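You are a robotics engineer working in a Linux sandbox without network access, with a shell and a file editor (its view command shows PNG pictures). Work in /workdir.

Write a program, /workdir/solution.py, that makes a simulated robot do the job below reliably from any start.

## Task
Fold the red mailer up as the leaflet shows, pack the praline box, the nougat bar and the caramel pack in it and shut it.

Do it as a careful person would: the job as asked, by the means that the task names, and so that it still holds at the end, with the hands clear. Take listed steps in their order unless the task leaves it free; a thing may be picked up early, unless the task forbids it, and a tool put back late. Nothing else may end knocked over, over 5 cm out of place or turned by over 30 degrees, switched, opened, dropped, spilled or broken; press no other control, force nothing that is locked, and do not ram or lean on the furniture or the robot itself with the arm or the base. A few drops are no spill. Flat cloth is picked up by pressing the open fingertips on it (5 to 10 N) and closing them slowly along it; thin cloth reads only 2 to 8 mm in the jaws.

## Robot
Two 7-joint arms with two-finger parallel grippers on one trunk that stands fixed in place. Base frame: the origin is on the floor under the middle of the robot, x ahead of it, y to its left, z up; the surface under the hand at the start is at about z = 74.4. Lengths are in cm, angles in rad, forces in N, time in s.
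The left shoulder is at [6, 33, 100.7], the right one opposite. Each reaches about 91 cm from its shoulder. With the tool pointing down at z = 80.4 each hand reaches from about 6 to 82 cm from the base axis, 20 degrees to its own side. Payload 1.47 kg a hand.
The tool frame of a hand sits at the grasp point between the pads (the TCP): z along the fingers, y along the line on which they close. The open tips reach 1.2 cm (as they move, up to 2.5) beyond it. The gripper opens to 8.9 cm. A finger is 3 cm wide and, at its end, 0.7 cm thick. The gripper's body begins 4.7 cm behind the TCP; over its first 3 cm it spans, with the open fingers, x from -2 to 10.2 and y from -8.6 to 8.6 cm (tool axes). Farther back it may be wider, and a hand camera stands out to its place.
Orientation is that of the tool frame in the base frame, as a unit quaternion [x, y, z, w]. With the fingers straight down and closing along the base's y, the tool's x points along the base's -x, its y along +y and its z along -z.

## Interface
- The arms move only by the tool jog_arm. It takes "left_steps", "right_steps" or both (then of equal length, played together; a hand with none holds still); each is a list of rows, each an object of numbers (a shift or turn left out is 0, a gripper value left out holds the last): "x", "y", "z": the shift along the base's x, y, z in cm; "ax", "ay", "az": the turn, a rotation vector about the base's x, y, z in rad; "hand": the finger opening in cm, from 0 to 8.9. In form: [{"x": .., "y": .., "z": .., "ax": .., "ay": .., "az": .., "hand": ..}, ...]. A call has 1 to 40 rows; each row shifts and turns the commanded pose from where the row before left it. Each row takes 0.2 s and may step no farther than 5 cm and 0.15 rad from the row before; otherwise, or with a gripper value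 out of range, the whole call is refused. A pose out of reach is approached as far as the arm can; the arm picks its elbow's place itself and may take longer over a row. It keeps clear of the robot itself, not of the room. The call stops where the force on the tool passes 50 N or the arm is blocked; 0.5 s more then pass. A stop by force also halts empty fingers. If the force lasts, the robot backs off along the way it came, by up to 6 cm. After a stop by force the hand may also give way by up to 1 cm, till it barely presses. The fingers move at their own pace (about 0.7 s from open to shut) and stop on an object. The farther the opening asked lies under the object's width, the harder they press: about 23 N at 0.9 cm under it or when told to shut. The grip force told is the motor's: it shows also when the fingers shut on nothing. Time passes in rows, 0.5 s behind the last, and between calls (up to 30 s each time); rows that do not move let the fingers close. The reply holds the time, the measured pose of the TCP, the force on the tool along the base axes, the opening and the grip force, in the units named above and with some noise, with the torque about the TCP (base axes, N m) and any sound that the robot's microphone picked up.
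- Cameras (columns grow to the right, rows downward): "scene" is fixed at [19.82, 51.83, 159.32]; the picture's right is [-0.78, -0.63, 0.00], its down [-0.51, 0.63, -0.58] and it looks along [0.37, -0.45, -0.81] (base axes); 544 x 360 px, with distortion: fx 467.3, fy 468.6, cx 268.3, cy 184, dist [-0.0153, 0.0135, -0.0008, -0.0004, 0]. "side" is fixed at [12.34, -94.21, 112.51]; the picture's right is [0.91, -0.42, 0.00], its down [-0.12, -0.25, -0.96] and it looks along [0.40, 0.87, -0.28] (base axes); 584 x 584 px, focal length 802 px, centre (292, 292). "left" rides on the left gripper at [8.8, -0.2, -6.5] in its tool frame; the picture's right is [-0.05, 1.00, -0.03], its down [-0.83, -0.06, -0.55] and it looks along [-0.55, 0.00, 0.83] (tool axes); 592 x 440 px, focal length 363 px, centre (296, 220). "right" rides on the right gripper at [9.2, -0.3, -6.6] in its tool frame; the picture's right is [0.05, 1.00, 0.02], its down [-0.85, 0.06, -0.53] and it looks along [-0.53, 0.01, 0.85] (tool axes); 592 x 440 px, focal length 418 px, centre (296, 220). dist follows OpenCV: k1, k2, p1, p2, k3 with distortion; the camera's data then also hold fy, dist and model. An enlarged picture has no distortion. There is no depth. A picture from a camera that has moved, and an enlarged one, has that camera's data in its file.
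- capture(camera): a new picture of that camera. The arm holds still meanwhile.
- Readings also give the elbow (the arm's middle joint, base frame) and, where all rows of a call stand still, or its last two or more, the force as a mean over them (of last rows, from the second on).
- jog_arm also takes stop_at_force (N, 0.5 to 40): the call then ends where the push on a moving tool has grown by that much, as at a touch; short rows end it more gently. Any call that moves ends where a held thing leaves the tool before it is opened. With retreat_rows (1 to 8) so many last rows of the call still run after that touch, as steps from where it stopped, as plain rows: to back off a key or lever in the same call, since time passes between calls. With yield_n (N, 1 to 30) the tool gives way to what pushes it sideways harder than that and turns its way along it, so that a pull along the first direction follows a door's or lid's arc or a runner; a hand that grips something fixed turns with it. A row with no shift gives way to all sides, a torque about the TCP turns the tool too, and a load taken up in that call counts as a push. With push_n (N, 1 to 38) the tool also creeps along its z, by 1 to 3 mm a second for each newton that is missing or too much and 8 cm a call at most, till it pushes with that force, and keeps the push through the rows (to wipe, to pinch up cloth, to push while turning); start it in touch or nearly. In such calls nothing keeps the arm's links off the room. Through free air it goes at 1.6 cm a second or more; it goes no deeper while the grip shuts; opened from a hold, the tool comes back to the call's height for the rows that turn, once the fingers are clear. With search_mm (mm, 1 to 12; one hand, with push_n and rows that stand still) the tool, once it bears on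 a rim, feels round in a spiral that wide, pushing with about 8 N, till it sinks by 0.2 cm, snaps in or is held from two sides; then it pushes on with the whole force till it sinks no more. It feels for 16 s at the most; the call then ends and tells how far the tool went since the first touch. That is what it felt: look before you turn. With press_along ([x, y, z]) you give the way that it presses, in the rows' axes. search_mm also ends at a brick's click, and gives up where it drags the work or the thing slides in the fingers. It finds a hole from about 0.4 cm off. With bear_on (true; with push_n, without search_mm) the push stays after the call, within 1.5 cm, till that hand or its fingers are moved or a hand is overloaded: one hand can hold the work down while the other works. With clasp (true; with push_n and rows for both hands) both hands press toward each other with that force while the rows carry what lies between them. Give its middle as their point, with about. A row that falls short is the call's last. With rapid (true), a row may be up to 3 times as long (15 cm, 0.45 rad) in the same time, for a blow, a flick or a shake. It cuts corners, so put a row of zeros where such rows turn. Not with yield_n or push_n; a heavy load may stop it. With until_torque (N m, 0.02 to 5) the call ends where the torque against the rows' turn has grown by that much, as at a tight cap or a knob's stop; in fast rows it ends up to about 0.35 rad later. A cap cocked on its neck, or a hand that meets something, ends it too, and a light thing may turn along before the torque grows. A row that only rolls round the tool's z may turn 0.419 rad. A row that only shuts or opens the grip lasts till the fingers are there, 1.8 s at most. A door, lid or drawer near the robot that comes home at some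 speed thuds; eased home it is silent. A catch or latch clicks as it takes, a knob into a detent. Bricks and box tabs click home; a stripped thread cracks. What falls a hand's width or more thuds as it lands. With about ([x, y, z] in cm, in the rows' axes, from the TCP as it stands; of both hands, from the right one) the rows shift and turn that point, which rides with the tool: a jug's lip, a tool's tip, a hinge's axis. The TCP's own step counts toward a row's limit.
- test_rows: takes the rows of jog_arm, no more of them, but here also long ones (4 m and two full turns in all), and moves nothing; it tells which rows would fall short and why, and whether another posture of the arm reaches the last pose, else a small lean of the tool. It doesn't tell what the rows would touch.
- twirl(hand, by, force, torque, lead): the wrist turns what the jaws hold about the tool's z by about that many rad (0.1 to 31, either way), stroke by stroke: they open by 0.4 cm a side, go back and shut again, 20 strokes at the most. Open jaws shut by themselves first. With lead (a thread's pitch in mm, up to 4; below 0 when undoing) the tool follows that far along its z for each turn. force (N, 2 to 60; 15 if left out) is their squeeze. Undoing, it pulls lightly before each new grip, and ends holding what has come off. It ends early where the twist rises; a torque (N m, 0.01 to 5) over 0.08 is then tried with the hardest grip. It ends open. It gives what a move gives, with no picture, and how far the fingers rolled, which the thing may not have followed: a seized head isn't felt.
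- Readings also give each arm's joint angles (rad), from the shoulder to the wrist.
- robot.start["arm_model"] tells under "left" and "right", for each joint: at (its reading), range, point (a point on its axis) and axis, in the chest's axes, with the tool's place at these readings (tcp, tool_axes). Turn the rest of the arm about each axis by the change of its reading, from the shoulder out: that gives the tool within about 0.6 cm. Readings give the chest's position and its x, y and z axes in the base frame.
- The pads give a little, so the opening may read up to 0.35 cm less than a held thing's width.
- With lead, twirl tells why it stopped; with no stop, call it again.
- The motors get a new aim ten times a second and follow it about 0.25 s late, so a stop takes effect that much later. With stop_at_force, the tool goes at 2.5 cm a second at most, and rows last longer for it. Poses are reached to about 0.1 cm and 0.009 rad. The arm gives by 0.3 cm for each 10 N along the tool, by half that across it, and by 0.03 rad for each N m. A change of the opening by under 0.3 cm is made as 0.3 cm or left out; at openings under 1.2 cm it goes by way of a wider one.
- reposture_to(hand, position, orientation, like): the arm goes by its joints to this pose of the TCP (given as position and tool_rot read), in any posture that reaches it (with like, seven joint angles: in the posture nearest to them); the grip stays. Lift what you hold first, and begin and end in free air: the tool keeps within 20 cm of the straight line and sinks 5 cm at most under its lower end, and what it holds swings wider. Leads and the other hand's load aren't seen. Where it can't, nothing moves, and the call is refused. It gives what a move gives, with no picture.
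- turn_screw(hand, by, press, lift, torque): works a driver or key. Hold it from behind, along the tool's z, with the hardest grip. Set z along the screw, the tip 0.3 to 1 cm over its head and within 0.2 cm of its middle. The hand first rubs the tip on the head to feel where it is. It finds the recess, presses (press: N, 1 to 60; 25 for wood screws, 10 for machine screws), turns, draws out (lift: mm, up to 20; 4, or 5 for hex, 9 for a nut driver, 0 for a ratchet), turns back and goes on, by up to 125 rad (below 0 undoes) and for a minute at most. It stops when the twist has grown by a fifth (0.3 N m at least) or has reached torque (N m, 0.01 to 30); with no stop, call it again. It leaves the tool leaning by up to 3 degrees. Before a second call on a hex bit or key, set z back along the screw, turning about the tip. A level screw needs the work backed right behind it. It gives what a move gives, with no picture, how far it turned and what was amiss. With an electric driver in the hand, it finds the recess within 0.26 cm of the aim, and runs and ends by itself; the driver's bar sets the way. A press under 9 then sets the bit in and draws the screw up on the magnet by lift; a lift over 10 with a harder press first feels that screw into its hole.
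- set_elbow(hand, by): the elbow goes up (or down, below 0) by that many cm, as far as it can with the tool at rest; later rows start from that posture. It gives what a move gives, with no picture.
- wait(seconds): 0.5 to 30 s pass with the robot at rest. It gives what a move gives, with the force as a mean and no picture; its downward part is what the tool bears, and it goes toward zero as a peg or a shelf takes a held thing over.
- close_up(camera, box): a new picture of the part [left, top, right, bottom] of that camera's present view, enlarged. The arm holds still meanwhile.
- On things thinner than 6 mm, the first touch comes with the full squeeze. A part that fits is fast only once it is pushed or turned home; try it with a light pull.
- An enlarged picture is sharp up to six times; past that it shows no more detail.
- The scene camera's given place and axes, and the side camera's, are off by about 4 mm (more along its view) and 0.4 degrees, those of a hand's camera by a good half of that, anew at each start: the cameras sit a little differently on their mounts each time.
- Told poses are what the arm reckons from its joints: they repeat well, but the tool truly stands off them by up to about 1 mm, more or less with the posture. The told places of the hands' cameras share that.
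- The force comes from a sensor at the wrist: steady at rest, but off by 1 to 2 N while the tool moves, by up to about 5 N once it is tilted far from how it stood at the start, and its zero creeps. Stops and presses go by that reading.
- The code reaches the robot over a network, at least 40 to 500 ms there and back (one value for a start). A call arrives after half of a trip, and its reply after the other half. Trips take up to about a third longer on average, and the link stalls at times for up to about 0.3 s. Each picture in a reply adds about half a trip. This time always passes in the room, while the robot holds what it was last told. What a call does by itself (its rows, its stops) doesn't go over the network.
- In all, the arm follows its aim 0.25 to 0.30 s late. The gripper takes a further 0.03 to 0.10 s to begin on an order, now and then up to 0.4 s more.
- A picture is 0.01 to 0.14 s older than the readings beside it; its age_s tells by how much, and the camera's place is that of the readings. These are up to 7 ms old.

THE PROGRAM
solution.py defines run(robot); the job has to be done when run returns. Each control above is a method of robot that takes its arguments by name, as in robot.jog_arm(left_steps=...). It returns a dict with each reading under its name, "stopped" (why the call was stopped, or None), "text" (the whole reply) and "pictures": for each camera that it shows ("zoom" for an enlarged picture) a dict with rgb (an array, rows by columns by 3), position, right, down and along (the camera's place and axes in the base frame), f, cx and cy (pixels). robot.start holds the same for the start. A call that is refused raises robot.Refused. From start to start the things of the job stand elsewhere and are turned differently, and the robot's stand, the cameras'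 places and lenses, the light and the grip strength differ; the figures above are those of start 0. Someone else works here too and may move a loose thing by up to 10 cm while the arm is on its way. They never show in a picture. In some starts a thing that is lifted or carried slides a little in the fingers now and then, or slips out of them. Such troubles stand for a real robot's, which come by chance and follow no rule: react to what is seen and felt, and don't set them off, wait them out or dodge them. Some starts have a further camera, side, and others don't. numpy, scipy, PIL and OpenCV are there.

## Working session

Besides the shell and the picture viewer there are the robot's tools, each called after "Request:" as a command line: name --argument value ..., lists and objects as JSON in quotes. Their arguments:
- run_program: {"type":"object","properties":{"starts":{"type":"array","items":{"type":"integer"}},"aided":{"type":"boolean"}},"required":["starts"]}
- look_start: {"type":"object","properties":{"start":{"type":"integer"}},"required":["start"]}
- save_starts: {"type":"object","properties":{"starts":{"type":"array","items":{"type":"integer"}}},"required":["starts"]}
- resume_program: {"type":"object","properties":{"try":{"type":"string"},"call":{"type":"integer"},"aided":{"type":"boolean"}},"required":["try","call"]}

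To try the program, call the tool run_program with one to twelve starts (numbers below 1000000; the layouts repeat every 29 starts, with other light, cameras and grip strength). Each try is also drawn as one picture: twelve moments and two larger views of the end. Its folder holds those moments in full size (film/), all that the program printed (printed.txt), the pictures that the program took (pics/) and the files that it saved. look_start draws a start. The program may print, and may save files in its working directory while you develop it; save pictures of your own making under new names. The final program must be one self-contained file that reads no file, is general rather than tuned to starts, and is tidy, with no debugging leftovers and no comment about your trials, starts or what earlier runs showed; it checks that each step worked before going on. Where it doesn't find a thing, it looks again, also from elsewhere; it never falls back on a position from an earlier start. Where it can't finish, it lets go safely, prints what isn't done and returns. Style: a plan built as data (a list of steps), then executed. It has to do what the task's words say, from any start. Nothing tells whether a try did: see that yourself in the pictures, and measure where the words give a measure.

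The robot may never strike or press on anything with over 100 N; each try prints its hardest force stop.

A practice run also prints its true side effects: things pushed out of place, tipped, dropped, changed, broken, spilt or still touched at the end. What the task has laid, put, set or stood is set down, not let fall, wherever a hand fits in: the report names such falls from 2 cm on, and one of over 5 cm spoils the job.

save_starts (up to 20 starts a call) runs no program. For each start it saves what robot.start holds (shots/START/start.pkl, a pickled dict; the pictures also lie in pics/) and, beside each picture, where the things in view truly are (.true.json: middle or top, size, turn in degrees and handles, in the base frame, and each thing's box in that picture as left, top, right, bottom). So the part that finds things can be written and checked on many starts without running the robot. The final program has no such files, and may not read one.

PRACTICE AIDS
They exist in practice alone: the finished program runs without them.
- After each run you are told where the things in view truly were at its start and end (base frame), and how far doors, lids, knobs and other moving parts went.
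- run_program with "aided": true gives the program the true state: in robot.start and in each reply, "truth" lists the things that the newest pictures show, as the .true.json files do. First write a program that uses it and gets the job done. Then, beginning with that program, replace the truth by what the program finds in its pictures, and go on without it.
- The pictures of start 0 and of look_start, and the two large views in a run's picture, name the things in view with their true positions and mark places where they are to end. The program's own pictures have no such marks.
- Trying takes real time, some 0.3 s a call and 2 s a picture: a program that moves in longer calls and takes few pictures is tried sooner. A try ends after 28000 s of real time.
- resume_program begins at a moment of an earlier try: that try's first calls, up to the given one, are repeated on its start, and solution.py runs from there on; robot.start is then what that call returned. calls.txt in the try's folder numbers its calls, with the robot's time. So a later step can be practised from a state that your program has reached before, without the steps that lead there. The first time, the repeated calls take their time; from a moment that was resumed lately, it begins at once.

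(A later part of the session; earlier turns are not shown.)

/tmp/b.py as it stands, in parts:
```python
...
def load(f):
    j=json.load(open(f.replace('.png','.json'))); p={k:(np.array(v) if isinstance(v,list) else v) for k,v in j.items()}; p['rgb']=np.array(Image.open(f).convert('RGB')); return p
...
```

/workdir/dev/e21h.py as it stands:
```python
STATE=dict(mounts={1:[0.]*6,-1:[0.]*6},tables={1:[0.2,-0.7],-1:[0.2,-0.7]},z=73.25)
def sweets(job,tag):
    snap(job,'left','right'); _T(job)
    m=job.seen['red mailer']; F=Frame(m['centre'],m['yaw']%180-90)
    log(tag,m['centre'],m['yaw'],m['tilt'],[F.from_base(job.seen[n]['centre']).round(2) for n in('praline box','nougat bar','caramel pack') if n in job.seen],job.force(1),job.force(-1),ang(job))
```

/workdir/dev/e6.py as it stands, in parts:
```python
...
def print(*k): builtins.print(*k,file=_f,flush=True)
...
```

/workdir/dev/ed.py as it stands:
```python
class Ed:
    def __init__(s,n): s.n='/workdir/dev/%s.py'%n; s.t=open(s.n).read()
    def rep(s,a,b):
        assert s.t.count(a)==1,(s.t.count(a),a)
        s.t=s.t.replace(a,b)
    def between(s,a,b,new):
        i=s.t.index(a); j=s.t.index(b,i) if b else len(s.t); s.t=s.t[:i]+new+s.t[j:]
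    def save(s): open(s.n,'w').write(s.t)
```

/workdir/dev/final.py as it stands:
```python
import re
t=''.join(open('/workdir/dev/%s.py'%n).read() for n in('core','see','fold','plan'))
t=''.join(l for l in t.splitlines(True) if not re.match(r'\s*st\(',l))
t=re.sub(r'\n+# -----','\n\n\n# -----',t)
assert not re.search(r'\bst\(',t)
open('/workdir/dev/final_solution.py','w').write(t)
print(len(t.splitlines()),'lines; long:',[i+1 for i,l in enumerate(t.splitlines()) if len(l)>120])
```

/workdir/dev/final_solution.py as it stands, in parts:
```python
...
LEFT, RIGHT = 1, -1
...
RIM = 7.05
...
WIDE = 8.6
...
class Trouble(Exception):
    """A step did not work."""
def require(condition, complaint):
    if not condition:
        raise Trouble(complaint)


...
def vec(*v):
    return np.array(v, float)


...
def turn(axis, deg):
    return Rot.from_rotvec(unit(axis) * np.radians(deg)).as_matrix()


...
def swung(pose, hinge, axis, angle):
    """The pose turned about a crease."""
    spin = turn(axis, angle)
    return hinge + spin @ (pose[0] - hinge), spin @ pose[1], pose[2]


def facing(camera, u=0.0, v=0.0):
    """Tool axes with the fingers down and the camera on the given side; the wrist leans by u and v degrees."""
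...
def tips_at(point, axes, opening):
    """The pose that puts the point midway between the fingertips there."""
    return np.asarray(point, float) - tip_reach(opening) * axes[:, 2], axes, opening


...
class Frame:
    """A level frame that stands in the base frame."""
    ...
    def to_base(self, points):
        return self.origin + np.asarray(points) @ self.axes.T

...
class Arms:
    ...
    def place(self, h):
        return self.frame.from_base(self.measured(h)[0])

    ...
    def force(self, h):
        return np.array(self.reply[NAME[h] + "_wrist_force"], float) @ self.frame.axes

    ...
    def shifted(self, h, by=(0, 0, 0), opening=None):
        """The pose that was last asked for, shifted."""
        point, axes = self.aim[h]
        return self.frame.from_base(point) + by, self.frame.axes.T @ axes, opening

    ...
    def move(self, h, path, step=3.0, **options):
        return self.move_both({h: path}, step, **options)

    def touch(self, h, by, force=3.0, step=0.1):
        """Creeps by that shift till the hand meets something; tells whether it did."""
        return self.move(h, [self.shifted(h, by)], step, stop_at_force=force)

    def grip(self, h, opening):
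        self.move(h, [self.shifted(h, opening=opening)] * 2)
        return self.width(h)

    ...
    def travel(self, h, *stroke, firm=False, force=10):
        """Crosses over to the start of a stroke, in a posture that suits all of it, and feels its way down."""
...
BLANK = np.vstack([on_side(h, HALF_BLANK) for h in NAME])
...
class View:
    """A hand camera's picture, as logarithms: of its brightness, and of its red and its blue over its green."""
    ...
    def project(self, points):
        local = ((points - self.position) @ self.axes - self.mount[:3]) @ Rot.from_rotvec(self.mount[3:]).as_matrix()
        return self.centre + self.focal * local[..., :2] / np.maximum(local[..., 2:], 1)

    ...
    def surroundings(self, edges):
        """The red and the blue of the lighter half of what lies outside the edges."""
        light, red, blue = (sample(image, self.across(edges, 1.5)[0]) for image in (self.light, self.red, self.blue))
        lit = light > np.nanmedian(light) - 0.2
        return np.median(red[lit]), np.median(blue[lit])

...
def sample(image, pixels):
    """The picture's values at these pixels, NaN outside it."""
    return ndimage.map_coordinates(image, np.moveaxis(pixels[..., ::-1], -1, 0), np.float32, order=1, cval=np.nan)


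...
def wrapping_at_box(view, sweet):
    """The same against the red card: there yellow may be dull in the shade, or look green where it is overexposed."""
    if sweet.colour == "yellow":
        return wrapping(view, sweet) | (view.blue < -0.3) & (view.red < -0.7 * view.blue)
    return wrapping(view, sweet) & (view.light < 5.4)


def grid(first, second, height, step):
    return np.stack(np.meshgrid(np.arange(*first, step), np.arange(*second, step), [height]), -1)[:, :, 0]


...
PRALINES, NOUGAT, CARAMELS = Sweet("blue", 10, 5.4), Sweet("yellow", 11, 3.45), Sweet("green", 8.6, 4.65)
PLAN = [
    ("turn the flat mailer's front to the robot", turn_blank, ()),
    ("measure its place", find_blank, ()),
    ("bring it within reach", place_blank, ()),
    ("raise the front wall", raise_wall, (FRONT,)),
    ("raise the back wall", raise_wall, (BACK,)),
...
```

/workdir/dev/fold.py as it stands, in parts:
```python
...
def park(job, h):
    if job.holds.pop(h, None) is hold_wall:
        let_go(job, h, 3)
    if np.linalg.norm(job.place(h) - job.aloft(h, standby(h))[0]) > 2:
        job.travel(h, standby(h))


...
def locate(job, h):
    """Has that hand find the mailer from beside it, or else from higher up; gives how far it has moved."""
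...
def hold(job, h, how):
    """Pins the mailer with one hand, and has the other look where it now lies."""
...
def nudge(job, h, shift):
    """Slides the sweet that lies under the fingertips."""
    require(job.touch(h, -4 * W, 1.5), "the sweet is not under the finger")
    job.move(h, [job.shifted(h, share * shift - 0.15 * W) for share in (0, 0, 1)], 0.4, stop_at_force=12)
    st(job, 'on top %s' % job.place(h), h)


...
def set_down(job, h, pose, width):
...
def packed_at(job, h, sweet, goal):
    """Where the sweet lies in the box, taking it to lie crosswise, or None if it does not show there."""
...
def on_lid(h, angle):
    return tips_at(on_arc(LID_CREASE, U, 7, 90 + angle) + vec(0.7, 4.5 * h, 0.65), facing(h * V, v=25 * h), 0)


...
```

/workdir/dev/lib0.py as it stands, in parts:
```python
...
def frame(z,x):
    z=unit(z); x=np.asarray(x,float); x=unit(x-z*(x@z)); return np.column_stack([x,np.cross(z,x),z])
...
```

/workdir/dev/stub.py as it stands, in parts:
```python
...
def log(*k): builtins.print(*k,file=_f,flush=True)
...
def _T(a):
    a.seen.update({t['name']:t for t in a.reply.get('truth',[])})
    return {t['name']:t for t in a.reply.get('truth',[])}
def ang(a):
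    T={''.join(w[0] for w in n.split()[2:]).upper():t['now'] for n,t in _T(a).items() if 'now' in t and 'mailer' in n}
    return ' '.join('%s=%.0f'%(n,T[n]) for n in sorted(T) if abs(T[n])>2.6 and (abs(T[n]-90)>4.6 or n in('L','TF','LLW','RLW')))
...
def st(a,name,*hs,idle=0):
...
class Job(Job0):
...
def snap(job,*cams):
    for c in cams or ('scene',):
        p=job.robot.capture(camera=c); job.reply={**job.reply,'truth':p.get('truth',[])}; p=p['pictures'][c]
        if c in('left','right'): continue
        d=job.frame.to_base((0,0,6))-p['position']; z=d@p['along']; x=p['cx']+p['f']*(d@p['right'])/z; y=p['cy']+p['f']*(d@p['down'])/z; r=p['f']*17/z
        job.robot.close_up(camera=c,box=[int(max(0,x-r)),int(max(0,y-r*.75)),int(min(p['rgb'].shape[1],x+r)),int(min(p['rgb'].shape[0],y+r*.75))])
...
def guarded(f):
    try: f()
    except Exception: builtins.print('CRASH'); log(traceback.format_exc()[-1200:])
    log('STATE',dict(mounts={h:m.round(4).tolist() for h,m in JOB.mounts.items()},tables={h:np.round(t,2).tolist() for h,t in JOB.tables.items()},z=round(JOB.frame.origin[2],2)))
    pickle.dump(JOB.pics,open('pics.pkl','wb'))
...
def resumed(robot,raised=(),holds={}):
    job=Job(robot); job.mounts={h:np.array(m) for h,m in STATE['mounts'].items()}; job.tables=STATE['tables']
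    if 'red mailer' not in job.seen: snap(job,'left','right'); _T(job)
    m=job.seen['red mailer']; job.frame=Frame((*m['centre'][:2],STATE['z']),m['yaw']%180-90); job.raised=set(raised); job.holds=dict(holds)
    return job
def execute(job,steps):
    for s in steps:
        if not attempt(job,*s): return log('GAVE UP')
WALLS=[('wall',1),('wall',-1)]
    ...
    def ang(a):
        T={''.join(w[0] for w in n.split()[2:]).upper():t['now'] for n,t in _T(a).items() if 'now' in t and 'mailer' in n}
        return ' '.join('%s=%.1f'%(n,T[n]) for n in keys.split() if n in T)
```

```bash
cd /workdir && python3 - <<'E'
import sys; sys.path.insert(0,'dev')
from ed import Ed
e=Ed('fold')
e.rep("return np.median(top[:, 0]), h *","return top[:, 0].mean(), h *")
e.rep("""    set_down(job, h, (put[0] + shift, *put[1:]), width)
""","""    room_for_tuck = 0.2 * abs(along[0]) * U
    set_down(job, h, (put[0] + shift + room_for_tuck, *put[1:]), width)
""")
e.between("def tidy_pile","# ---------------------------------------------------------------- the lid",'''def draw_pile_back(job, h, sweet, goal):
    """If the top sweet shows that the pile has slid to the front, a fingertip draws it back by the lowest one."""
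    for _ in range(2):
        u, _ = packed_at(job, h, sweet, goal) or goal[:2]
        st(job, 'pile %.2f' % u)
        if u > goal[0] - 0.6:
            return
        hold(job, -h, hold_beside_lid)
        job.travel(h, tips_at((3.1, 0, 3.2), facing(-U, u=-8), 0), force=6)
        nudge(job, h, 0.8 * U)


def tidy_pile(job, h, sweet, goal):
    """Draws the top sweet back with a fingertip if it has got into the way of a wing or the tuck."""
    for _ in range(3):
        u, v = packed_at(job, h, sweet, goal) or goal[:2]
        st(job, 'pile %.1f %.1f' % (u, v))
        if abs(v) < 2 and u > -2.6:
            return
        park(job, -h)
        job.travel(h, tips_at((u, np.clip(v, -2, 2), RIM), facing(-U, u=-10), 0))
        nudge(job, h, vec(max(-2.2 - u, 0), -v, 0))
    raise Trouble("the top sweet stays in the lid's way")


''')
e.t=e.t.rstrip('\n')+'''


def feel_lid(job, h):
    """Tells by touch whether the lid lies level with the rim."""
    locate(job, h)
    job.travel(h, on_lid(h, 72), on_lid(h, 90))
    job.touch(h, -2.8 * W, 7)
    gap = job.place(h)[2] - on_lid(h, 90)[0][2]
    st(job, 'gap %.2f' % gap, h)
    park(job, h)
    require(gap < 0.3, "the tuck does not go right down")
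'''
e.save()
e=Ed('plan')
e.rep('''    ("clear the way for the wings", tidy_pile, (RIGHT, CARAMELS, vec(-1.1, 0, 3.5))),
    ("shut the lid", shut_lid, (RIGHT,)),
''','''    ("clear the way for the tuck", draw_pile_back, (RIGHT, CARAMELS, TOP_LAYER)),
    ("clear the way for the wings", tidy_pile, (RIGHT, CARAMELS, TOP_LAYER)),
    ("shut the lid", shut_lid, (RIGHT,)),
    ("press it right down", feel_lid, (LEFT,)),
''')
e.rep("(CARAMELS, -V, vec(-1.1, 0, 3.5),","(CARAMELS, -V, TOP_LAYER,")
e.rep("PLAN = [","TOP_LAYER = vec(-1.1, 0, 3.5)\nPLAN = [")
e.save()
E
grep -h "^STATE" runs/*start23/log.txt runs/*start52/log.txt 2>/dev/null | tail -2; python3 - <<'E'
import json,glob
for t in json.load(open('/workdir/shots/110/pics/000_scene.true.json'))['things']:
    if t['name']=='red mailer': print(t)
E
cat dev/e21h.py > dev/e23.py && cat >> dev/e23.py <<'E'
STATE['z']=73.33
def run(robot):
    def f():
        job=resumed(robot,WALLS+[('side',1),('side',-1)],{1:hold_wall}); sweets(job,'before')
        execute(job,PLAN[19:20]); sweets(job,'after'); execute(job,PLAN[20:])
    guarded(f)
E
dev/mk e23.py; python3 dev/final.py
```

```text
{'name': 'red mailer', 'centre': [40.8, 0.4, 73.4], 'size': [18.6, 11.8, 0.3], 'yaw': -62.0, 'tilt': 0, 'foot_top_z': [73.3, 73.6], 'box': [319, 157, 385, 227]}
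1432 lines; long: []
```

Request:
resume_program --try "110_start110" --call 484 --aided true

```text
start 110: the program ran to its end; ended at 1128 s after 62 calls; force stops 0; side effects: none; picture: runs/117_start110/film.png
truly, at the start (base frame, cm): red mailer middle [40.8, 0.4, 73.4], turned -62.0 degrees; praline box middle [36.6, -23.9, 74.1], turned -132.0 degrees; red mailer inside top [41.2, 0.6, 73.6], turned -62.0 degrees; nougat bar middle [55.0, -35.4, 74.0], turned -171.0 degrees; caramel pack middle [60.4, -23.7, 74.1], turned 43.0 degrees; red mailer back wall middle [49.1, 4.9, 73.4], turned to -0.0 degrees (shut 90.0, open 0.0); red mailer right back ear middle [54.5, -5.4, 73.4], turned to 0.0 degrees (shut 90.0, open 0.0); red mailer lid middle [57.2, 9.2, 73.4], turned to -0.0 degrees (shut 90.0, open 0.0); red mailer right lid wing middle [62.3, -0.2, 73.4], turned to 0.0 degrees (shut 90.0, open 0.0); red mailer left back ear middle [43.4, 15.0, 73.4], turned to 0.0 degrees (shut 90.0, open 0.0); red mailer right outer wall middle [46.9, -10.9, 73.4], turned to -0.0 degrees (shut 90.0, open 0.0); red mailer left lid wing middle [52.0, 18.7, 73.4], turned to 0.0 degrees (shut 90.0, open 0.0); red mailer left outer wall middle [34.7, 11.6, 73.4], turned to -0.0 degrees (shut 90.0, open 0.0); red mailer right wall top middle [48.8, -14.2, 73.4], turned to 0.0 degrees (shut 90.0, open 0.0); red mailer front wall middle [32.7, -4.1, 73.4], turned to 0.0 degrees (shut 90.0, open 0.0); red mailer tuck flap middle [64.9, 13.4, 73.4], turned to -0.0 degrees (shut 90.0, open 0.0)
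truly, at the end (base frame, cm): caramel pack middle [40.3, -1.2, 77.6], turned 104.0 degrees; red mailer left wall top middle [39.2, 7.9, 80.4], turned to 87.0 degrees (shut 90.0, open 0.0); red mailer right wall top middle [45.0, -9.2, 80.3], turned to 90.8 degrees (shut 90.0, open 0.0); red mailer left outer wall middle [39.1, 8.2, 76.9], turned to 89.6 degrees (shut 90.0, open 0.0); red mailer left lid wing middle [39.8, 6.8, 77.6], turned to 100.0 degrees (shut 90.0, open 0.0); red mailer right outer wall middle [45.1, -9.5, 76.9], turned to 89.6 degrees (shut 90.0, open 0.0); red mailer left inner wall middle [39.4, 7.6, 77.0], turned to 92.4 degrees (shut 90.0, open 0.0); red mailer right lid wing middle [44.7, -7.9, 77.6], turned to 99.5 degrees (shut 90.0, open 0.0); red mailer right inner wall middle [44.9, -8.8, 76.9], turned to 88.6 degrees (shut 90.0, open 0.0); red mailer lid middle [42.2, -0.6, 80.1], turned to 91.5 degrees (shut 90.0, open 0.0); red mailer front wall middle [36.5, -2.5, 76.9], turned to 89.4 degrees (shut 90.0, open 0.0); red mailer tuck flap middle [36.8, -2.4, 76.8], turned to 88.1 degrees (shut 90.0, open 0.0); red mailer back wall middle [47.7, 1.2, 76.9], turned to 90.8 degrees (shut 90.0, open 0.0); gingerbread roof plank middle [31.5, 42.4, 73.7], turned -11.0 degrees; gingerbread roof plank middle [38.7, 45.5, 73.7], turned -1.0 degrees; gingerbread roof plank middle [44.9, 45.6, 73.7], turned 3.0 degrees
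truly, parts that move: red mailer back wall turns from 90 (shut) to 0 (open) degrees: -0 at the start, -0 to 91.1 on the way, 90.8 at the end; red mailer right back ear turns from 90 (shut) to 0 (open) degrees: 0 at the start, 0 to 89.5 on the way, 89.5 at the end; red mailer lid turns from 90 (shut) to 0 (open) degrees: -0 at the start, -4.5 to 91.5 on the way, 91.5 at the end; red mailer right lid wing turns from 90 (shut) to 0 (open) degrees: 0 at the start, 0 to 166.9 on the way, 99.5 at the end; red mailer left back ear turns from 90 (shut) to 0 (open) degrees: 0 at the start, 0 to 91 on the way, 89.5 at the end; red mailer right outer wall turns from 90 (shut) to 0 (open) degrees: -0 at the start, -0 to 89.6 on the way, 89.6 at the end; red mailer left lid wing turns from 90 (shut) to 0 (open) degrees: 0 at the start, 0 to 100.3 on the way, 100 at the end; red mailer left outer wall turns from 90 (shut) to 0 (open) degrees: -0 at the start, -0 to 90.4 on the way, 89.6 at the end
```

```bash
cd /workdir && d=$(ls -d runs/*start110 | tail -1); echo $d; cat $d/log.txt | cut -c1-230
```

```text
runs/117_start110
before [41.8, -0.6, 73.5] -73.0 0 [array([ 0.04, -0.22,  0.9 ]), array([-2.06,  0.11,  2.5 ]), array([-1.99, -0.02,  4.1 ])] [-0.1   0.35 -0.1 ] [-0.12 -0.07  0.5 ] LLW=100
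== clear the way for the tuck 2 1006
  look right 0.75  [-0.1  0.4  0.2] -0/0 LLW=100
  packed 435  [-0.1  0.4  0.2] -0/0 LLW=100
  pile -1.10  [-0.1  0.4  0.2] -0/0 LLW=100
after [41.8, -0.6, 73.5] -73.0 0 [array([ 0.04, -0.22,  0.9 ]), array([-2.03,  0.2 ,  2.5 ]), array([-1.99, -0.02,  4.1 ])] [-0.1   0.35 -0.1 ] [-0.12 -0.07  0.5 ] LLW=100
== clear the way for the wings 6 1006
  look right 0.75  [-0.1  0.4  0.2] -0/0 LLW=100
  packed 439  [-0.1  0.4  0.2] -0/0 LLW=100
  pile -1.1 0.0  [-0.1  0.4  0.2] -0/0 LLW=100
== shut the lid 8 1006
  look right 0.75  [-0.1  0.4  0.1] -0/0 LLW=100 RLW=100
  look right 0.76  [-0.1  0.4  0.1] -0/0 LLW=100 RLW=100
  down r F[-0.4  0.3  1.5] w0.00 l F[-0.7  1.5  9.4] w8.15 [-0.1  0.4  0.1] -0/0 L=82 LLW=100 RLW=100 TF=3
  firm r F[0.  0.1 1.1] w0.00 l F[-3.8  2.2 28.9] w8.83 [-0.1  0.3  0.1] -0/0 L=82 LLW=100 RLW=100 TF=3
  bent [ 0.05 10.32  8.15] r F[-2.2  0.1 -0.2] w0.00 [-0.   0.3  0.1] 1/0 L=44 LLW=100 RLW=100 TF=112
  horn [-6.14 -3.3   9.43] r F[-1.9  0.5 13.6] w0.00 [-0.   0.3  0.1] 1/0 L=52 LLW=100 RLW=100 TF=110
   ! 34 jog_arm ['row 2 (left hand): LEFT'] ['l'] [0.2, 0.5, 0.0] [-2.7, -0.9, 13.8] [([41.9, -0.7], -72.0)]
  pressed to 50 l F[2.2 1.  3.8] w0.00 r F[-2.9  0.5 13.4] w0.00 [-0.   0.3  0.1] 1/0 L=52 LLW=100 RLW=100 TF=110
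  tilted r F[-2.9 -0.2 15.9] w0.00 l F[ 0.9 -0.6  2.6] w0.00 [-0.   0.3  0.1] 1/0 L=51 LLW=100 RLW=100 TF=110
  pressed to 69 l F[0.6 1.  3.3] w0.00 r F[-2.7 -0.1 15.9] w0.00 [-0.   0.3  0.1] 1/0 L=68 LLW=100 RLW=100 TF=112
  pressed to 86 l F[-0.8 -0.1  1.8] w0.00 r F[-0.3  0.2  0.6] w8.64 [0.2 0.3 0.1] 2/0 L=87 LLW=100 RLW=100 TF=92
  home -0.10 l F[-1.1 -0.1  1.7] w0.00 [0.2 0.3 0.1] 2/0 L=92 LLW=100 RLW=100 TF=88
  look left 1.00  [0.  0.2 0.1] 1/0 L=92 LLW=100 RLW=100
  look right 1.00  [-0.1  0.4  0.1] 1/0 L=92 LLW=100 RLW=100 TF=88
  card 0.00  [-0.1  0.4  0.1] 1/0 L=92 LLW=100 RLW=100 TF=88
== press it right down 54 1112
  look left 1.00  [0.  0.2 0.1] 1/0 L=92 LLW=100 RLW=100 TF=88
  gap -0.08 l F[-0.1  0.   0.7] w0.00 [0.  0.2 0.1] 1/0 L=92 LLW=100 RLW=100 TF=88
STATE {'mounts': {1: [0.0, 0.0, 0.0, 0.0, 0.0, 0.0], -1: [0.0, 0.0, 0.0, 0.0, 0.0, 0.0]}, 'tables': {1: [0.2, -0.7], -1: [0.2, -0.7]}, 'z': np.float64(73.33)}
```

```bash
cd /workdir && grep -h "^  packed" runs/{090,100,106,107,108}_*/log.txt | awk '{print $2}' | sort -n | awk '$1>20 && $1<700' | tr '\n' ' '; echo; sed -n '/^def spot_blank/,/^def second_side/p' dev/fold.py; ls runs/110_start110/pics | head -30 | tr '\n' ' '; cat > dev/t9.py <<'E'
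import sys,os,glob,json; os.chdir('/tmp')
exec(''.join(open('/workdir/dev/%s.py'%n).read() for n in('core','see','fold','plan','stub')))
from PIL import Image
def pic(b):
    d=json.load(open(b[:-4]+'.json')); d={k:np.array(v) if isinstance(v,list) else v for k,v in d.items()}; d['rgb']=np.array(Image.open(b).convert('RGB')); return d
F=Frame((40.8,0.4,73.3),28)
for b in sorted(glob.glob('/workdir/runs/110_start110/pics/*t.png'))[:12]:
    v=View(pic(b),np.zeros(6)); tb=v.surroundings(F.to_base(BLANK))
    w=View(pic('/workdir/runs/110_start110/pics/543_right.png'),np.zeros(6),tb)
    layer=grid((-5,4),(-6,8.5),5.1,0.2); print(b[-13:],np.round(tb,2),(sample(wrapping_at_box(w,CARAMELS),w.project(Frame((41.7,-0.6,73.3),18).to_base(layer)))>0.5).sum())
E
python3 dev/t9.py
```

```text
29 129 
def spot_blank(job):
    """The blank's rough place. Apart from its lid it looks the same turned half round, so both ways are compared."""
    job.frame = WORKPLACE
    hover(job, RIGHT, vec(0, -38, 0), 55)
    for u, v in ((0, 6), (12, 12), (-8, 0), (10, -6)):
        hover(job, LEFT, vec(u, v, 0), 55)
        view = job.view(LEFT)
        frame, met = fit([view], BLANK, search(view, BLANK, WORKPLACE.moved(u, v, 0), 25, range(-180, 180, 4)), (), 1)
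        if met > 0.6:
            twin = frame.moved(0, 0, -np.copysign(180, frame.yaw))
            return max(frame, twin, key=lambda place: view.contrast(place.to_base(BLANK)))
    raise Trouble("the flat mailer is not to be seen")


def find_blank(job):
    """Finds the flat mailer, and learns from four views of it and a touch how the cameras sit on their mounts."""
    job.frame, views = spot_blank(job), []
    for h in NAME:
        hover(job, h, vec(6, 4 * h, 0), 42)
        views.append(job.view(h))
        job.tables[h] = views[-1].surroundings(job.frame.to_base(BLANK))
        park(job, h)
        views.append(job.view(h))
    axes = facing(U, v=6)
    job.frame, met = fit(views, BLANK, job.frame, job.mounts.values(), 1)
    require(met > 0.6, "the views of the flat mailer do not agree")
    job.travel(LEFT, pad_at((0, 8, CARD + 1.2), axes, WIDE, V))
    level = feel_card(job, LEFT, axes) - CARD - 0.09
    job.frame, _ = fit(views, BLANK, job.frame.moved(0, 0, 0, level), job.mounts.values())
    st(job, 'found %.2f dz %.2f' % (met, level))


def second_side_strokes(job, frame):
000_left.json 000_left.png 000_right.json 000_right.png 000_scene.json 000_scene.png 000_side.json 000_side.png 009_left.json 009_left.png 015_left.json 015_left.png 019_left.json 019_left.png 023_left.json 023_left.png 026_right.json 026_right.png 030_right.json 030_right.png 036_right.json 036_right.png 047_right.json 047_right.png 073_right.json 073_right.png 082_right.json 082_right.png 083_right.json 083_right.png /000_left.png [ 0.18 -0.64] 973
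000_right.png [ 0.23 -0.72] 975
/009_left.png [ 0.17 -0.63] 969
/015_left.png [ 0.17 -0.62] 969
/019_left.png [ 0.17 -0.63] 969
/023_left.png [ 0.18 -0.65] 974
026_right.png [ 0.21 -0.66] 975
030_right.png [ 0.21 -0.67] 975
036_right.png [ 0.21 -0.66] 975
047_right.png [ 0.21 -0.66] 975
073_right.png [ 0.24 -0.62] 975
082_right.png [ 0.23 -0.47] 975
```

```bash
cd /workdir && sed -i "s/sweets(job,'before')$/job.grip(-1,WIDE); job.grip(-1,WIDE); sweets(job,'before')/" dev/e23.py && dev/mk e23.py
```

```text
(no output)
```

Request:
resume_program --try "110_start110" --call 484 --aided true

```text
start 110: the program ran to its end; ended at 1469 s after 254 calls; force stops 3, the hardest at 76 N; side effects: none; picture: runs/118_start110/film.png
truly, at the start (base frame, cm): red mailer middle [40.8, 0.4, 73.4], turned -62.0 degrees; praline box middle [36.6, -23.9, 74.1], turned -132.0 degrees; red mailer inside top [41.2, 0.6, 73.6], turned -62.0 degrees; nougat bar middle [55.0, -35.4, 74.0], turned -171.0 degrees; caramel pack middle [60.4, -23.7, 74.1], turned 43.0 degrees; red mailer back wall middle [49.1, 4.9, 73.4], turned to -0.0 degrees (shut 90.0, open 0.0); red mailer right back ear middle [54.5, -5.4, 73.4], turned to 0.0 degrees (shut 90.0, open 0.0); red mailer lid middle [57.2, 9.2, 73.4], turned to -0.0 degrees (shut 90.0, open 0.0); red mailer right lid wing middle [62.3, -0.2, 73.4], turned to 0.0 degrees (shut 90.0, open 0.0); red mailer left back ear middle [43.4, 15.0, 73.4], turned to 0.0 degrees (shut 90.0, open 0.0); red mailer right outer wall middle [46.9, -10.9, 73.4], turned to -0.0 degrees (shut 90.0, open 0.0); red mailer left lid wing middle [52.0, 18.7, 73.4], turned to 0.0 degrees (shut 90.0, open 0.0); red mailer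 left outer wall middle [34.7, 11.6, 73.4], turned to -0.0 degrees (shut 90.0, open 0.0); red mailer right wall top middle [48.8, -14.2, 73.4], turned to 0.0 degrees (shut 90.0, open 0.0); red mailer front wall middle [32.7, -4.1, 73.4], turned to 0.0 degrees (shut 90.0, open 0.0); red mailer tuck flap middle [64.9, 13.4, 73.4], turned to -0.0 degrees (shut 90.0, open 0.0)
truly, at the end (base frame, cm): red mailer middle [44.7, -1.7, 73.4], turned -71.0 degrees; praline box middle [44.8, -1.9, 74.4], turned -163.0 degrees; red mailer inside top [45.0, -1.6, 73.6], turned -71.0 degrees; nougat bar middle [42.8, -2.1, 76.0], turned 105.0 degrees; caramel pack middle [43.0, -2.2, 77.6], turned 106.0 degrees; red mailer left lid wing middle [46.4, 7.1, 86.5], turned to 99.8 degrees (shut 90.0, open 0.0); red mailer right lid wing middle [51.5, -7.6, 86.5], turned to 99.3 degrees (shut 90.0, open 0.0); red mailer tuck flap middle [50.2, 0.2, 93.9], turned to 54.3 degrees (shut 90.0, open 0.0); red mailer left wall top middle [41.7, 6.8, 80.4], turned to 86.4 degrees (shut 90.0, open 0.0); red mailer right wall top middle [47.6, -10.2, 80.4], turned to 89.6 degrees (shut 90.0, open 0.0); red mailer lid middle [51.3, 0.6, 86.0], turned to -9.4 degrees (shut 90.0, open 0.0); red mailer left outer wall middle [41.6, 7.1, 76.9], turned to 89.6 degrees (shut 90.0, open 0.0); red mailer right outer wall middle [47.8, -10.5, 76.9], turned to 89.6 degrees (shut 90.0, open 0.0); red mailer left inner wall middle [41.8, 6.5, 77.0], turned to 93.0 degrees (shut 90.0, open 0.0); red mailer right front ear middle [44.6, -11.3, 76.8], turned to 89.5 degrees (shut 90.0, open 0.0); red mailer left front ear middle [38.6, 5.7, 76.8], turned to 89.5 degrees (shut 90.0, open 0.0)
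truly, parts that move: red mailer back wall turns from 90 (shut) to 0 (open) degrees: -0 at the start, -0 to 90.5 on the way, 89.3 at the end; red mailer right back ear turns from 90 (shut) to 0 (open) degrees: 0 at the start, 0 to 89.5 on the way, 89.5 at the end; red mailer lid turns from 90 (shut) to 0 (open) degrees: -0 at the start, -23.1 to -0 on the way, -9.4 at the end; red mailer right lid wing turns from 90 (shut) to 0 (open) degrees: 0 at the start, 0 to 166.9 on the way, 99.3 at the end; red mailer left back ear turns from 90 (shut) to 0 (open) degrees: 0 at the start, 0 to 91 on the way, 89.5 at the end; red mailer right outer wall turns from 90 (shut) to 0 (open) degrees: -0 at the start, -0 to 89.6 on the way, 89.6 at the end; red mailer left lid wing turns from 90 (shut) to 0 (open) degrees: 0 at the start, 0 to 100.3 on the way, 99.8 at the end; red mailer left outer wall turns from 90 (shut) to 0 (open) degrees: -0 at the start, -0 to 90.4 on the way, 89.6 at the end
Could not clear the way for the tuck: something is in the hand's way
Could not clear the way for the tuck: stopped in row 5 (right hand): the force on the tool passed its limit at 62 N (the readings are from after the stop); the commanded pose is now the measured one
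Could not clear the way for the tuck: stopped in row 5 (right hand): the force on the tool passed its limit at 76 N (the readings are from after the stop); the commanded pose is now the measured one
Could not clear the way for the tuck: stopped in row 5 (right hand): the force on the tool passed its limit at 74 N (the readings are from after the stop); the commanded pose is now the measured one
Could not shut the lid: something is in the hand's way
Could not shut the lid: something is in the hand's way
Could not shut the lid: something is in the hand's way
Could not shut the lid: something is in the hand's way
```

```bash
cd /workdir && d=$(ls -d runs/*start110 | tail -1); echo $d; cat $d/log.txt | cut -c1-230
```

```text
runs/118_start110
before [41.8, -0.6, 73.5] -73.0 0 [array([ 0.04, -0.22,  0.9 ]), array([-2.03,  0.2 ,  2.5 ]), array([-1.99, -0.02,  4.1 ])] [-0.36  0.53 -0.1 ] [-0.22 -0.04  0.5 ] LLW=100
== clear the way for the tuck 4 1008
  look right 1.00  [-0.2  0.4  0.2] 0/0 LLW=100
  packed 970  [-0.2  0.4  0.2] 0/0 LLW=100
  pile -1.99  [-0.2  0.4  0.2] 0/0 LLW=100
  look right 1.00  [-0.2  0.4  0.1] 0/0 LLW=100 RLW=100
  look right 1.00  [-0.2  0.4  0.1] 0/0 LLW=100 RLW=100
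  joints [0.661, -0.03, -0.051, 2.655, 0.878, 0.311, 1.656] [0.564, 0.262, 0.157, 2.215, -0.204, 0.531, -2.55] [ 0.13 10.78  8.31] [2.76 0.12 8.9 ]
  TROUBLE something is in the hand's way l F[-1.6  0.9  9.5] w8.07 r F[-2.4 -0.2  3.5] w0.00 [-0.2  0.4  0.1] 0/0 BW=85 L=-23 LLW=100 RLW=100 TF=115
== clear the way for the tuck 34 1057
  look right 1.00  [-0.2  0.3  0.1] 0/0 L=-9 LLW=100 RLW=100 TF=53
  packed 935  [-0.2  0.3  0.1] 0/0 L=-9 LLW=100 RLW=100 TF=53
  pile -1.92  [-0.2  0.3  0.1] 0/0 L=-9 LLW=100 RLW=100 TF=53
  look right 1.00  [-0.2  0.3  0.1] 0/0 L=-9 LLW=100 RLW=100 TF=53
  look right 1.00  [-0.2  0.4  0.1] 0/0 L=-9 LLW=100 RLW=100 TF=53
   ! 46 jog_arm ['row 5 (right hand): the force on the tool passed its limit at 62 N (the readings are from after the stop)'] ['r'] [-0.8, 0.7, 2.5] [-2.2, -1.6, 6.5] [([41.8, -0.6], -73.0)]
  joints [0.661, -0.033, -0.056, 2.651, 0.881, 0.321, 1.651] [0.538, 0.084, 0.185, 2.101, -0.112, 0.791, -2.634] [ 0.21 10.77  8.47] [ 3.75  0.09 19.79]
  TROUBLE stopped in row 5 (right hand): the force on the tool passed its limit at 62 N (the readings are from after the stop); the commanded pose is now the measured one l F[-0.6  0.9  2.5] w7.91 r F[-2.6 -0.9  6.5] w0.00 [-0.2  
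== clear the way for the tuck 58 1093
  look right 1.00  [-0.2  0.4  0.1] 1/0 L=-8 LLW=100 RLW=100 TF=66
  packed 938  [-0.2  0.4  0.1] 1/0 L=-8 LLW=100 RLW=100 TF=66
  pile -1.95  [-0.2  0.4  0.1] 1/0 L=-8 LLW=100 RLW=100 TF=66
  look right 1.00  [-0.2  0.4  0.1] 1/0 L=-8 LLW=100 RLW=100 TF=66
  look right 1.00  [-0.2  0.4  0.1] 1/0 L=-8 LLW=100 RLW=100 TF=66
   ! 70 jog_arm ['row 5 (right hand): the force on the tool passed its limit at 76 N (the readings are from after the stop)'] ['r'] [-0.4, 1.0, 1.6] [-0.4, -1.2, 3.8] [([42.1, -0.7], -73.0)]
  joints [0.653, -0.023, -0.047, 2.644, 0.873, 0.314, 1.655] [0.539, 0.086, 0.183, 2.082, -0.099, 0.845, -2.648] [ 0.11 10.84  8.39] [ 2.95  0.04 19.88]
  TROUBLE stopped in row 5 (right hand): the force on the tool passed its limit at 76 N (the readings are from after the stop); the commanded pose is now the measured one l F[-0.1  1.1  1.6] w7.88 r F[-0.7 -1.   3.8] w0.00 [-0.2  
== clear the way for the tuck 82 1129
  look right 1.00  [-0.2  0.4  0.1] 1/0 L=-7 LLW=100 RLW=100 TF=67
  packed 933  [-0.2  0.4  0.1] 1/0 L=-7 LLW=100 RLW=100 TF=67
  pile -1.94  [-0.2  0.4  0.1] 1/0 L=-7 LLW=100 RLW=100 TF=67
  look right 1.00  [-0.3  0.4  0.1] 1/0 L=-7 LLW=100 RLW=100 TF=67
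  look right 1.00  [-0.3  0.4  0.1] 1/0 L=-7 LLW=100 RLW=100 TF=67
   ! 94 jog_arm ['row 5 (right hand): the force on the tool passed its limit at 74 N (the readings are from after the stop)'] ['r'] [-1.7, 1.0, 3.6] [-1.9, -1.2, 6.4] [([42.1, -0.7], -73.0)]
  joints [0.653, -0.021, -0.049, 2.642, 0.888, 0.314, 1.639] [0.527, 0.087, 0.187, 2.101, -0.133, 0.761, -2.62] [ 0.14 10.87  8.36] [ 4.28  0.08 19.92]
  TROUBLE stopped in row 5 (right hand): the force on the tool passed its limit at 74 N (the readings are from after the stop); the commanded pose is now the measured one l F[-1.3  1.4  3.6] w7.91 r F[-2.2 -0.6  6.4] w0.00 [-0.3  
GAVE UP
after [42.2, -0.8, 73.4] -73.0 0 [array([-0.03, -0.1 ,  1.  ]), array([-2.03,  0.2 ,  2.6 ]), array([-1.96,  0.08,  4.2 ])] [-0.16  0.15  0.1 ] [-0.45  0.24  0.5 ] L=-8 LLW=100 RLW=100 TF=68
== clear the way for the wings 108 1165
  look right 1.00  [-0.2  0.3  0.1] 0/0 L=-8 LLW=100 RLW=100 TF=68
  packed 944  [-0.2  0.3  0.1] 0/0 L=-8 LLW=100 RLW=100 TF=68
  pile -2.0 -0.5  [-0.2  0.3  0.1] 0/0 L=-8 LLW=100 RLW=100 TF=68
== shut the lid 110 1165
  look right 1.00  [-0.2  0.3  0.1] 0/0 L=-8 LLW=100 RLW=100 TF=68
  look right 1.00  [-0.2  0.3  0.1] 1/0 L=-8 LLW=100 RLW=100 TF=68
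  down r F[-0.4  0.3  0.7] w0.00 l F[-0.8  2.   8.5] w8.07 [-0.2  0.3  0.1] 1/0 L=-8 LLW=100
  firm r F[-0.5  0.2  0.6] w0.00 l F[-4.7  1.4 31.3] w8.53 [-0.2  0.2  0.1] 1/0 L=-8 LLW=100
  bent [ 0.07 10.41  8.28] r F[ 0.  -0.2 -0.2] w0.00 [-0.2  0.2  0.1] 1/0 LLW=100
  horn [-5.81 -3.14  9.38] r F[-1.8 -0.1 15.3] w0.00 [-0.2  0.2  0.1] 1/0 LLW=100
   ! 131 jog_arm ['row 3 (left hand): LEFT'] ['l'] [0.0, 0.4, 0.2] [-0.8, -0.2, 14.9] [([42.2, -0.9], -73.0)]
  joints [0.51, -0.162, 0.049, 2.423, 0.532, 0.574, 2.005] [0.29, 0.115, 0.332, 2.349, 0.265, 0.777, 0.129] [ 3.34  5.4  20.89] [-5.93 -3.18  9.38]
  TROUBLE something is in the hand's way l F[-3.9  4.8 13. ] w0.00 r F[ 1.6  0.2 12.3] w0.00 [-0.2  0.1  0.1] -0/0 L=-15 LLW=100 RLW=99 TF=108
   ! 138 jog_arm ['row 3 (left hand): LEFT'] ['l'] [-0.2, 0.0, 0.0] [-1.0, -1.0, 13.4] [([42.2, -1.0], -74.0)]
== shut the lid 146 1242
  look right 1.00  [-0.2  0.4  0.1] 1/0 L=-9 LLW=100 RLW=99 TF=54
  look right 1.00  [-0.3  0.4  0.1] 1/0 L=-9 LLW=100 RLW=99 TF=54
  down r F[-0.4  0.2  0.6] w0.00 l F[-0.3  1.   8.7] w8.13 [-0.3  0.4  0.1] 1/0 L=-6 LLW=100
  firm r F[-0.4  0.3  0.8] w0.00 l F[-4.   1.  27.8] w8.75 [-0.3  0.3  0.1] 1/0 L=-6 LLW=100
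  bent [ 0.07 10.33  8.16] r F[-0.2 -0.4 -0.2] w0.00 [-0.3  0.3  0.1] 1/0 LLW=100
  horn [-5.9  -3.27  9.4 ] r F[-0.   0.9 14. ] w0.00 [-0.3  0.3  0.1] 1/0 LLW=100
   ! 167 jog_arm ['row 2 (left hand): LEFT'] ['l'] [0.0, 0.3, 0.3] [-1.1, 0.3, 14.8] [([43.0, -1.1], -72.0)]
  joints [0.511, -0.138, 0.044, 2.396, 0.525, 0.571, 2.026] [0.293, 0.133, 0.307, 2.327, 0.251, 0.787, 0.103] [ 3.32  5.39 20.88] [-5.96 -3.3   9.35]
  TROUBLE something is in the hand's way l F[-4.4  5.7 13.2] w0.00 r F[ 2.   0.8 14.5] w0.00 [-0.2  0.3  0.1] 1/0 L=-15 LLW=100 RLW=99 TF=108
   ! 174 jog_arm ['row 3 (left hand): LEFT'] ['l'] [-0.1, 0.4, -0.2] [-1.0, 0.1, 13.7] [([43.1, -1.2], -72.0)]
== shut the lid 182 1315
  look right 1.00  [-0.3  0.3  0.1] 1/0 L=-9 LLW=100 RLW=99 TF=54
  look right 1.00  [-0.3  0.3  0.1] 1/0 L=-9 LLW=100 RLW=99 TF=54
  down r F[-0.3  0.1  0.8] w0.00 l F[-1.2  0.3  9. ] w8.13 [-0.3  0.3  0.1] 1/0 L=-6 LLW=100
  firm r F[-0.2  0.3  0.7] w0.00 l F[-5.7  0.4 30.5] w8.56 [-0.3  0.3  0.1] 1/0 L=-6 LLW=100
  bent [ 0.11 10.55  8.3 ] r F[-0.3 -0.2  0. ] w0.00 [-0.3  0.3  0.1] 1/0 LLW=100
  horn [-6.05 -3.21  9.41] r F[ 0.2  0.9 14.1] w0.00 [-0.3  0.3  0.1] 1/0 LLW=100
   ! 203 jog_arm ['row 2 (left hand): LEFT'] ['l'] [-0.5, 0.2, 0.0] [-0.9, 0.5, 14.6] [([43.6, -1.2], -71.0)]
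  joints [0.504, -0.126, 0.054, 2.398, 0.501, 0.51, 2.051] [0.272, 0.127, 0.323, 2.335, 0.237, 0.759, 0.093] [ 4.11  5.35 21.05] [-6.05 -3.28  9.39]
  TROUBLE something is in the hand's way l F[-0.5  0.5  7.8] w0.00 r F[-0.1  0.  15.6] w0.00 [-0.2  0.1  0.1] -0/0 L=-20 LLW=100 RLW=99 TF=109
   ! 210 jog_arm ['row 3 (left hand): LEFT'] ['l'] [0.2, 0.0, 0.0] [-1.1, -0.9, 14.5] [([43.7, -1.4], -72.0)]
== shut the lid 218 1393
  look right 1.00  [-0.3  0.4  0.1] 1/0 L=-9 LLW=100 RLW=99 TF=54
  look right 1.00  [-0.2  0.4  0.1] 1/0 L=-9 LLW=100 RLW=99 TF=54
  down r F[-0.3  0.2  0.7] w0.00 l F[-0.1  0.6  9.3] w7.99 [-0.2  0.4  0.1] 1/0 L=-6 LLW=100
  firm r F[-0.2  0.3  0.7] w0.00 l F[-4.1  0.7 28.3] w8.56 [-0.3  0.3  0.1] 1/0 L=-7 LLW=100
  bent [ 0.2  10.4   8.31] r F[-0.4  0.1  0. ] w0.00 [-0.3  0.3  0.1] 1/0 LLW=100
  horn [-6.13 -3.2   9.41] r F[-0.9  0.5 14.9] w0.00 [-0.3  0.3  0.1] 1/0 LLW=100
   ! 239 jog_arm ['row 3 (left hand): LEFT'] ['l'] [0.1, 0.0, 0.3] [-1.4, 0.0, 15.8] [([44.2, -1.6], -71.0)]
  joints [0.513, -0.101, 0.044, 2.36, 0.524, 0.565, 2.04] [0.272, 0.147, 0.304, 2.307, 0.237, 0.794, 0.084] [ 3.13  5.22 20.92] [-6.16 -3.29  9.38]
  TROUBLE something is in the hand's way l F[-4.3  2.8 13.2] w0.00 r F[ 2.5  0.3 13.7] w0.00 [-0.2  0.1  0.1] -0/0 L=-15 LLW=100 RLW=99 TF=108
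   ! 246 jog_arm ['row 3 (left hand): LEFT'] ['l'] [0.2, -0.2, -0.4] [0.6, 0.0, 14.4] [([44.3, -1.7], -72.0)]
GAVE UP
STATE {'mounts': {1: [0.0, 0.0, 0.0, 0.0, 0.0, 0.0], -1: [0.0, 0.0, 0.0, 0.0, 0.0, 0.0]}, 'tables': {1: [0.2, -0.7], -1: [0.2, -0.7]}, 'z': np.float64(73.33)}
```

```bash
cd /workdir && cat dev/e21h.py > dev/e24.py && cat >> dev/e24.py <<'E'
STATE['z']=73.33
def run(robot):
    def f():
        job=resumed(robot,WALLS+[('side',1),('side',-1)],{1:hold_wall}); job.grip(-1,WIDE); job.grip(-1,WIDE); locate(job,-1); sweets(job,'before')
        level=job.shifted(1)
        def rel(a):
            snap(job,'right','left'); _T(job); c=np.array(job.seen['red mailer']['centre']); R=job.frame.axes@turn(V,job.seen['red mailer']['tilt'])
            log(a,job.seen['red mailer']['tilt'],[((job.seen[n]['centre']-c)@R).round(2) for n in('praline box','nougat bar','caramel pack')],job.force(1),ang(job))
        for a in(15,20,24,28,32,36,40,44):
            job.move(1,[swung(level,vec(6.2,0,0),V,a)],1,stop_at_force=12); rel(a)
        job.move(1,[swung(level,vec(6.2,0,0),V,a) for a in np.linspace(44,0,9)],1,stop_at_force=12); sweets(job,'after')
        execute(job,PLAN[20:])
    guarded(f)
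E
dev/mk e24.py
```

```text
(no output)
```

Request:
resume_program --try "110_start110" --call 484 --aided true

```text
start 110: the program ran to its end; ended at 1146 s after 88 calls; force stops 0; side effects: none; picture: runs/119_start110/film.png
truly, at the start (base frame, cm): red mailer middle [40.8, 0.4, 73.4], turned -62.0 degrees; praline box middle [36.6, -23.9, 74.1], turned -132.0 degrees; red mailer inside top [41.2, 0.6, 73.6], turned -62.0 degrees; nougat bar middle [55.0, -35.4, 74.0], turned -171.0 degrees; caramel pack middle [60.4, -23.7, 74.1], turned 43.0 degrees; red mailer back wall middle [49.1, 4.9, 73.4], turned to -0.0 degrees (shut 90.0, open 0.0); red mailer right back ear middle [54.5, -5.4, 73.4], turned to 0.0 degrees (shut 90.0, open 0.0); red mailer lid middle [57.2, 9.2, 73.4], turned to -0.0 degrees (shut 90.0, open 0.0); red mailer right lid wing middle [62.3, -0.2, 73.4], turned to 0.0 degrees (shut 90.0, open 0.0); red mailer left back ear middle [43.4, 15.0, 73.4], turned to 0.0 degrees (shut 90.0, open 0.0); red mailer right outer wall middle [46.9, -10.9, 73.4], turned to -0.0 degrees (shut 90.0, open 0.0); red mailer left lid wing middle [52.0, 18.7, 73.4], turned to 0.0 degrees (shut 90.0, open 0.0); red mailer left outer wall middle [34.7, 11.6, 73.4], turned to -0.0 degrees (shut 90.0, open 0.0); red mailer right wall top middle [48.8, -14.2, 73.4], turned to 0.0 degrees (shut 90.0, open 0.0); red mailer front wall middle [32.7, -4.1, 73.4], turned to 0.0 degrees (shut 90.0, open 0.0); red mailer tuck flap middle [64.9, 13.4, 73.4], turned to -0.0 degrees (shut 90.0, open 0.0)
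truly, at the end (base frame, cm): caramel pack middle [45.5, 0.8, 77.6], turned 110.0 degrees; red mailer left wall top middle [39.2, 8.0, 80.4], turned to 85.9 degrees (shut 90.0, open 0.0); red mailer right wall top middle [45.3, -9.0, 80.3], turned to 90.8 degrees (shut 90.0, open 0.0); red mailer left outer wall middle [39.1, 8.3, 76.9], turned to 89.6 degrees (shut 90.0, open 0.0); red mailer left lid wing middle [39.8, 6.8, 77.6], turned to 100.0 degrees (shut 90.0, open 0.0); red mailer left inner wall middle [39.3, 7.6, 77.0], turned to 93.5 degrees (shut 90.0, open 0.0); red mailer right outer wall middle [45.4, -9.3, 76.9], turned to 89.6 degrees (shut 90.0, open 0.0); red mailer right lid wing middle [45.0, -7.8, 77.6], turned to 99.4 degrees (shut 90.0, open 0.0); red mailer right inner wall middle [45.2, -8.6, 76.9], turned to 88.6 degrees (shut 90.0, open 0.0); red mailer lid middle [42.3, -0.5, 80.1], turned to 91.5 degrees (shut 90.0, open 0.0); red mailer front wall middle [36.7, -2.5, 76.9], turned to 89.4 degrees (shut 90.0, open 0.0); red mailer tuck flap middle [37.0, -2.4, 76.8], turned to 88.1 degrees (shut 90.0, open 0.0); red mailer back wall middle [47.8, 1.5, 76.9], turned to 90.8 degrees (shut 90.0, open 0.0); gingerbread roof plank middle [31.5, 42.4, 73.7], turned -11.0 degrees; gingerbread roof plank middle [38.7, 45.5, 73.7], turned -1.0 degrees; gingerbread roof plank middle [44.9, 45.6, 73.7], turned 3.0 degrees
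truly, parts that move: red mailer back wall turns from 90 (shut) to 0 (open) degrees: -0 at the start, -0 to 91.1 on the way, 90.8 at the end; red mailer right back ear turns from 90 (shut) to 0 (open) degrees: 0 at the start, 0 to 89.5 on the way, 89.5 at the end; red mailer lid turns from 90 (shut) to 0 (open) degrees: -0 at the start, -4.5 to 91.5 on the way, 91.5 at the end; red mailer right lid wing turns from 90 (shut) to 0 (open) degrees: 0 at the start, 0 to 166.9 on the way, 99.4 at the end; red mailer left back ear turns from 90 (shut) to 0 (open) degrees: 0 at the start, 0 to 91 on the way, 89.5 at the end; red mailer right outer wall turns from 90 (shut) to 0 (open) degrees: -0 at the start, -0 to 89.6 on the way, 89.6 at the end; red mailer left lid wing turns from 90 (shut) to 0 (open) degrees: 0 at the start, 0 to 100.3 on the way, 100 at the end; red mailer left outer wall turns from 90 (shut) to 0 (open) degrees: -0 at the start, -0 to 90.4 on the way, 89.6 at the end
```

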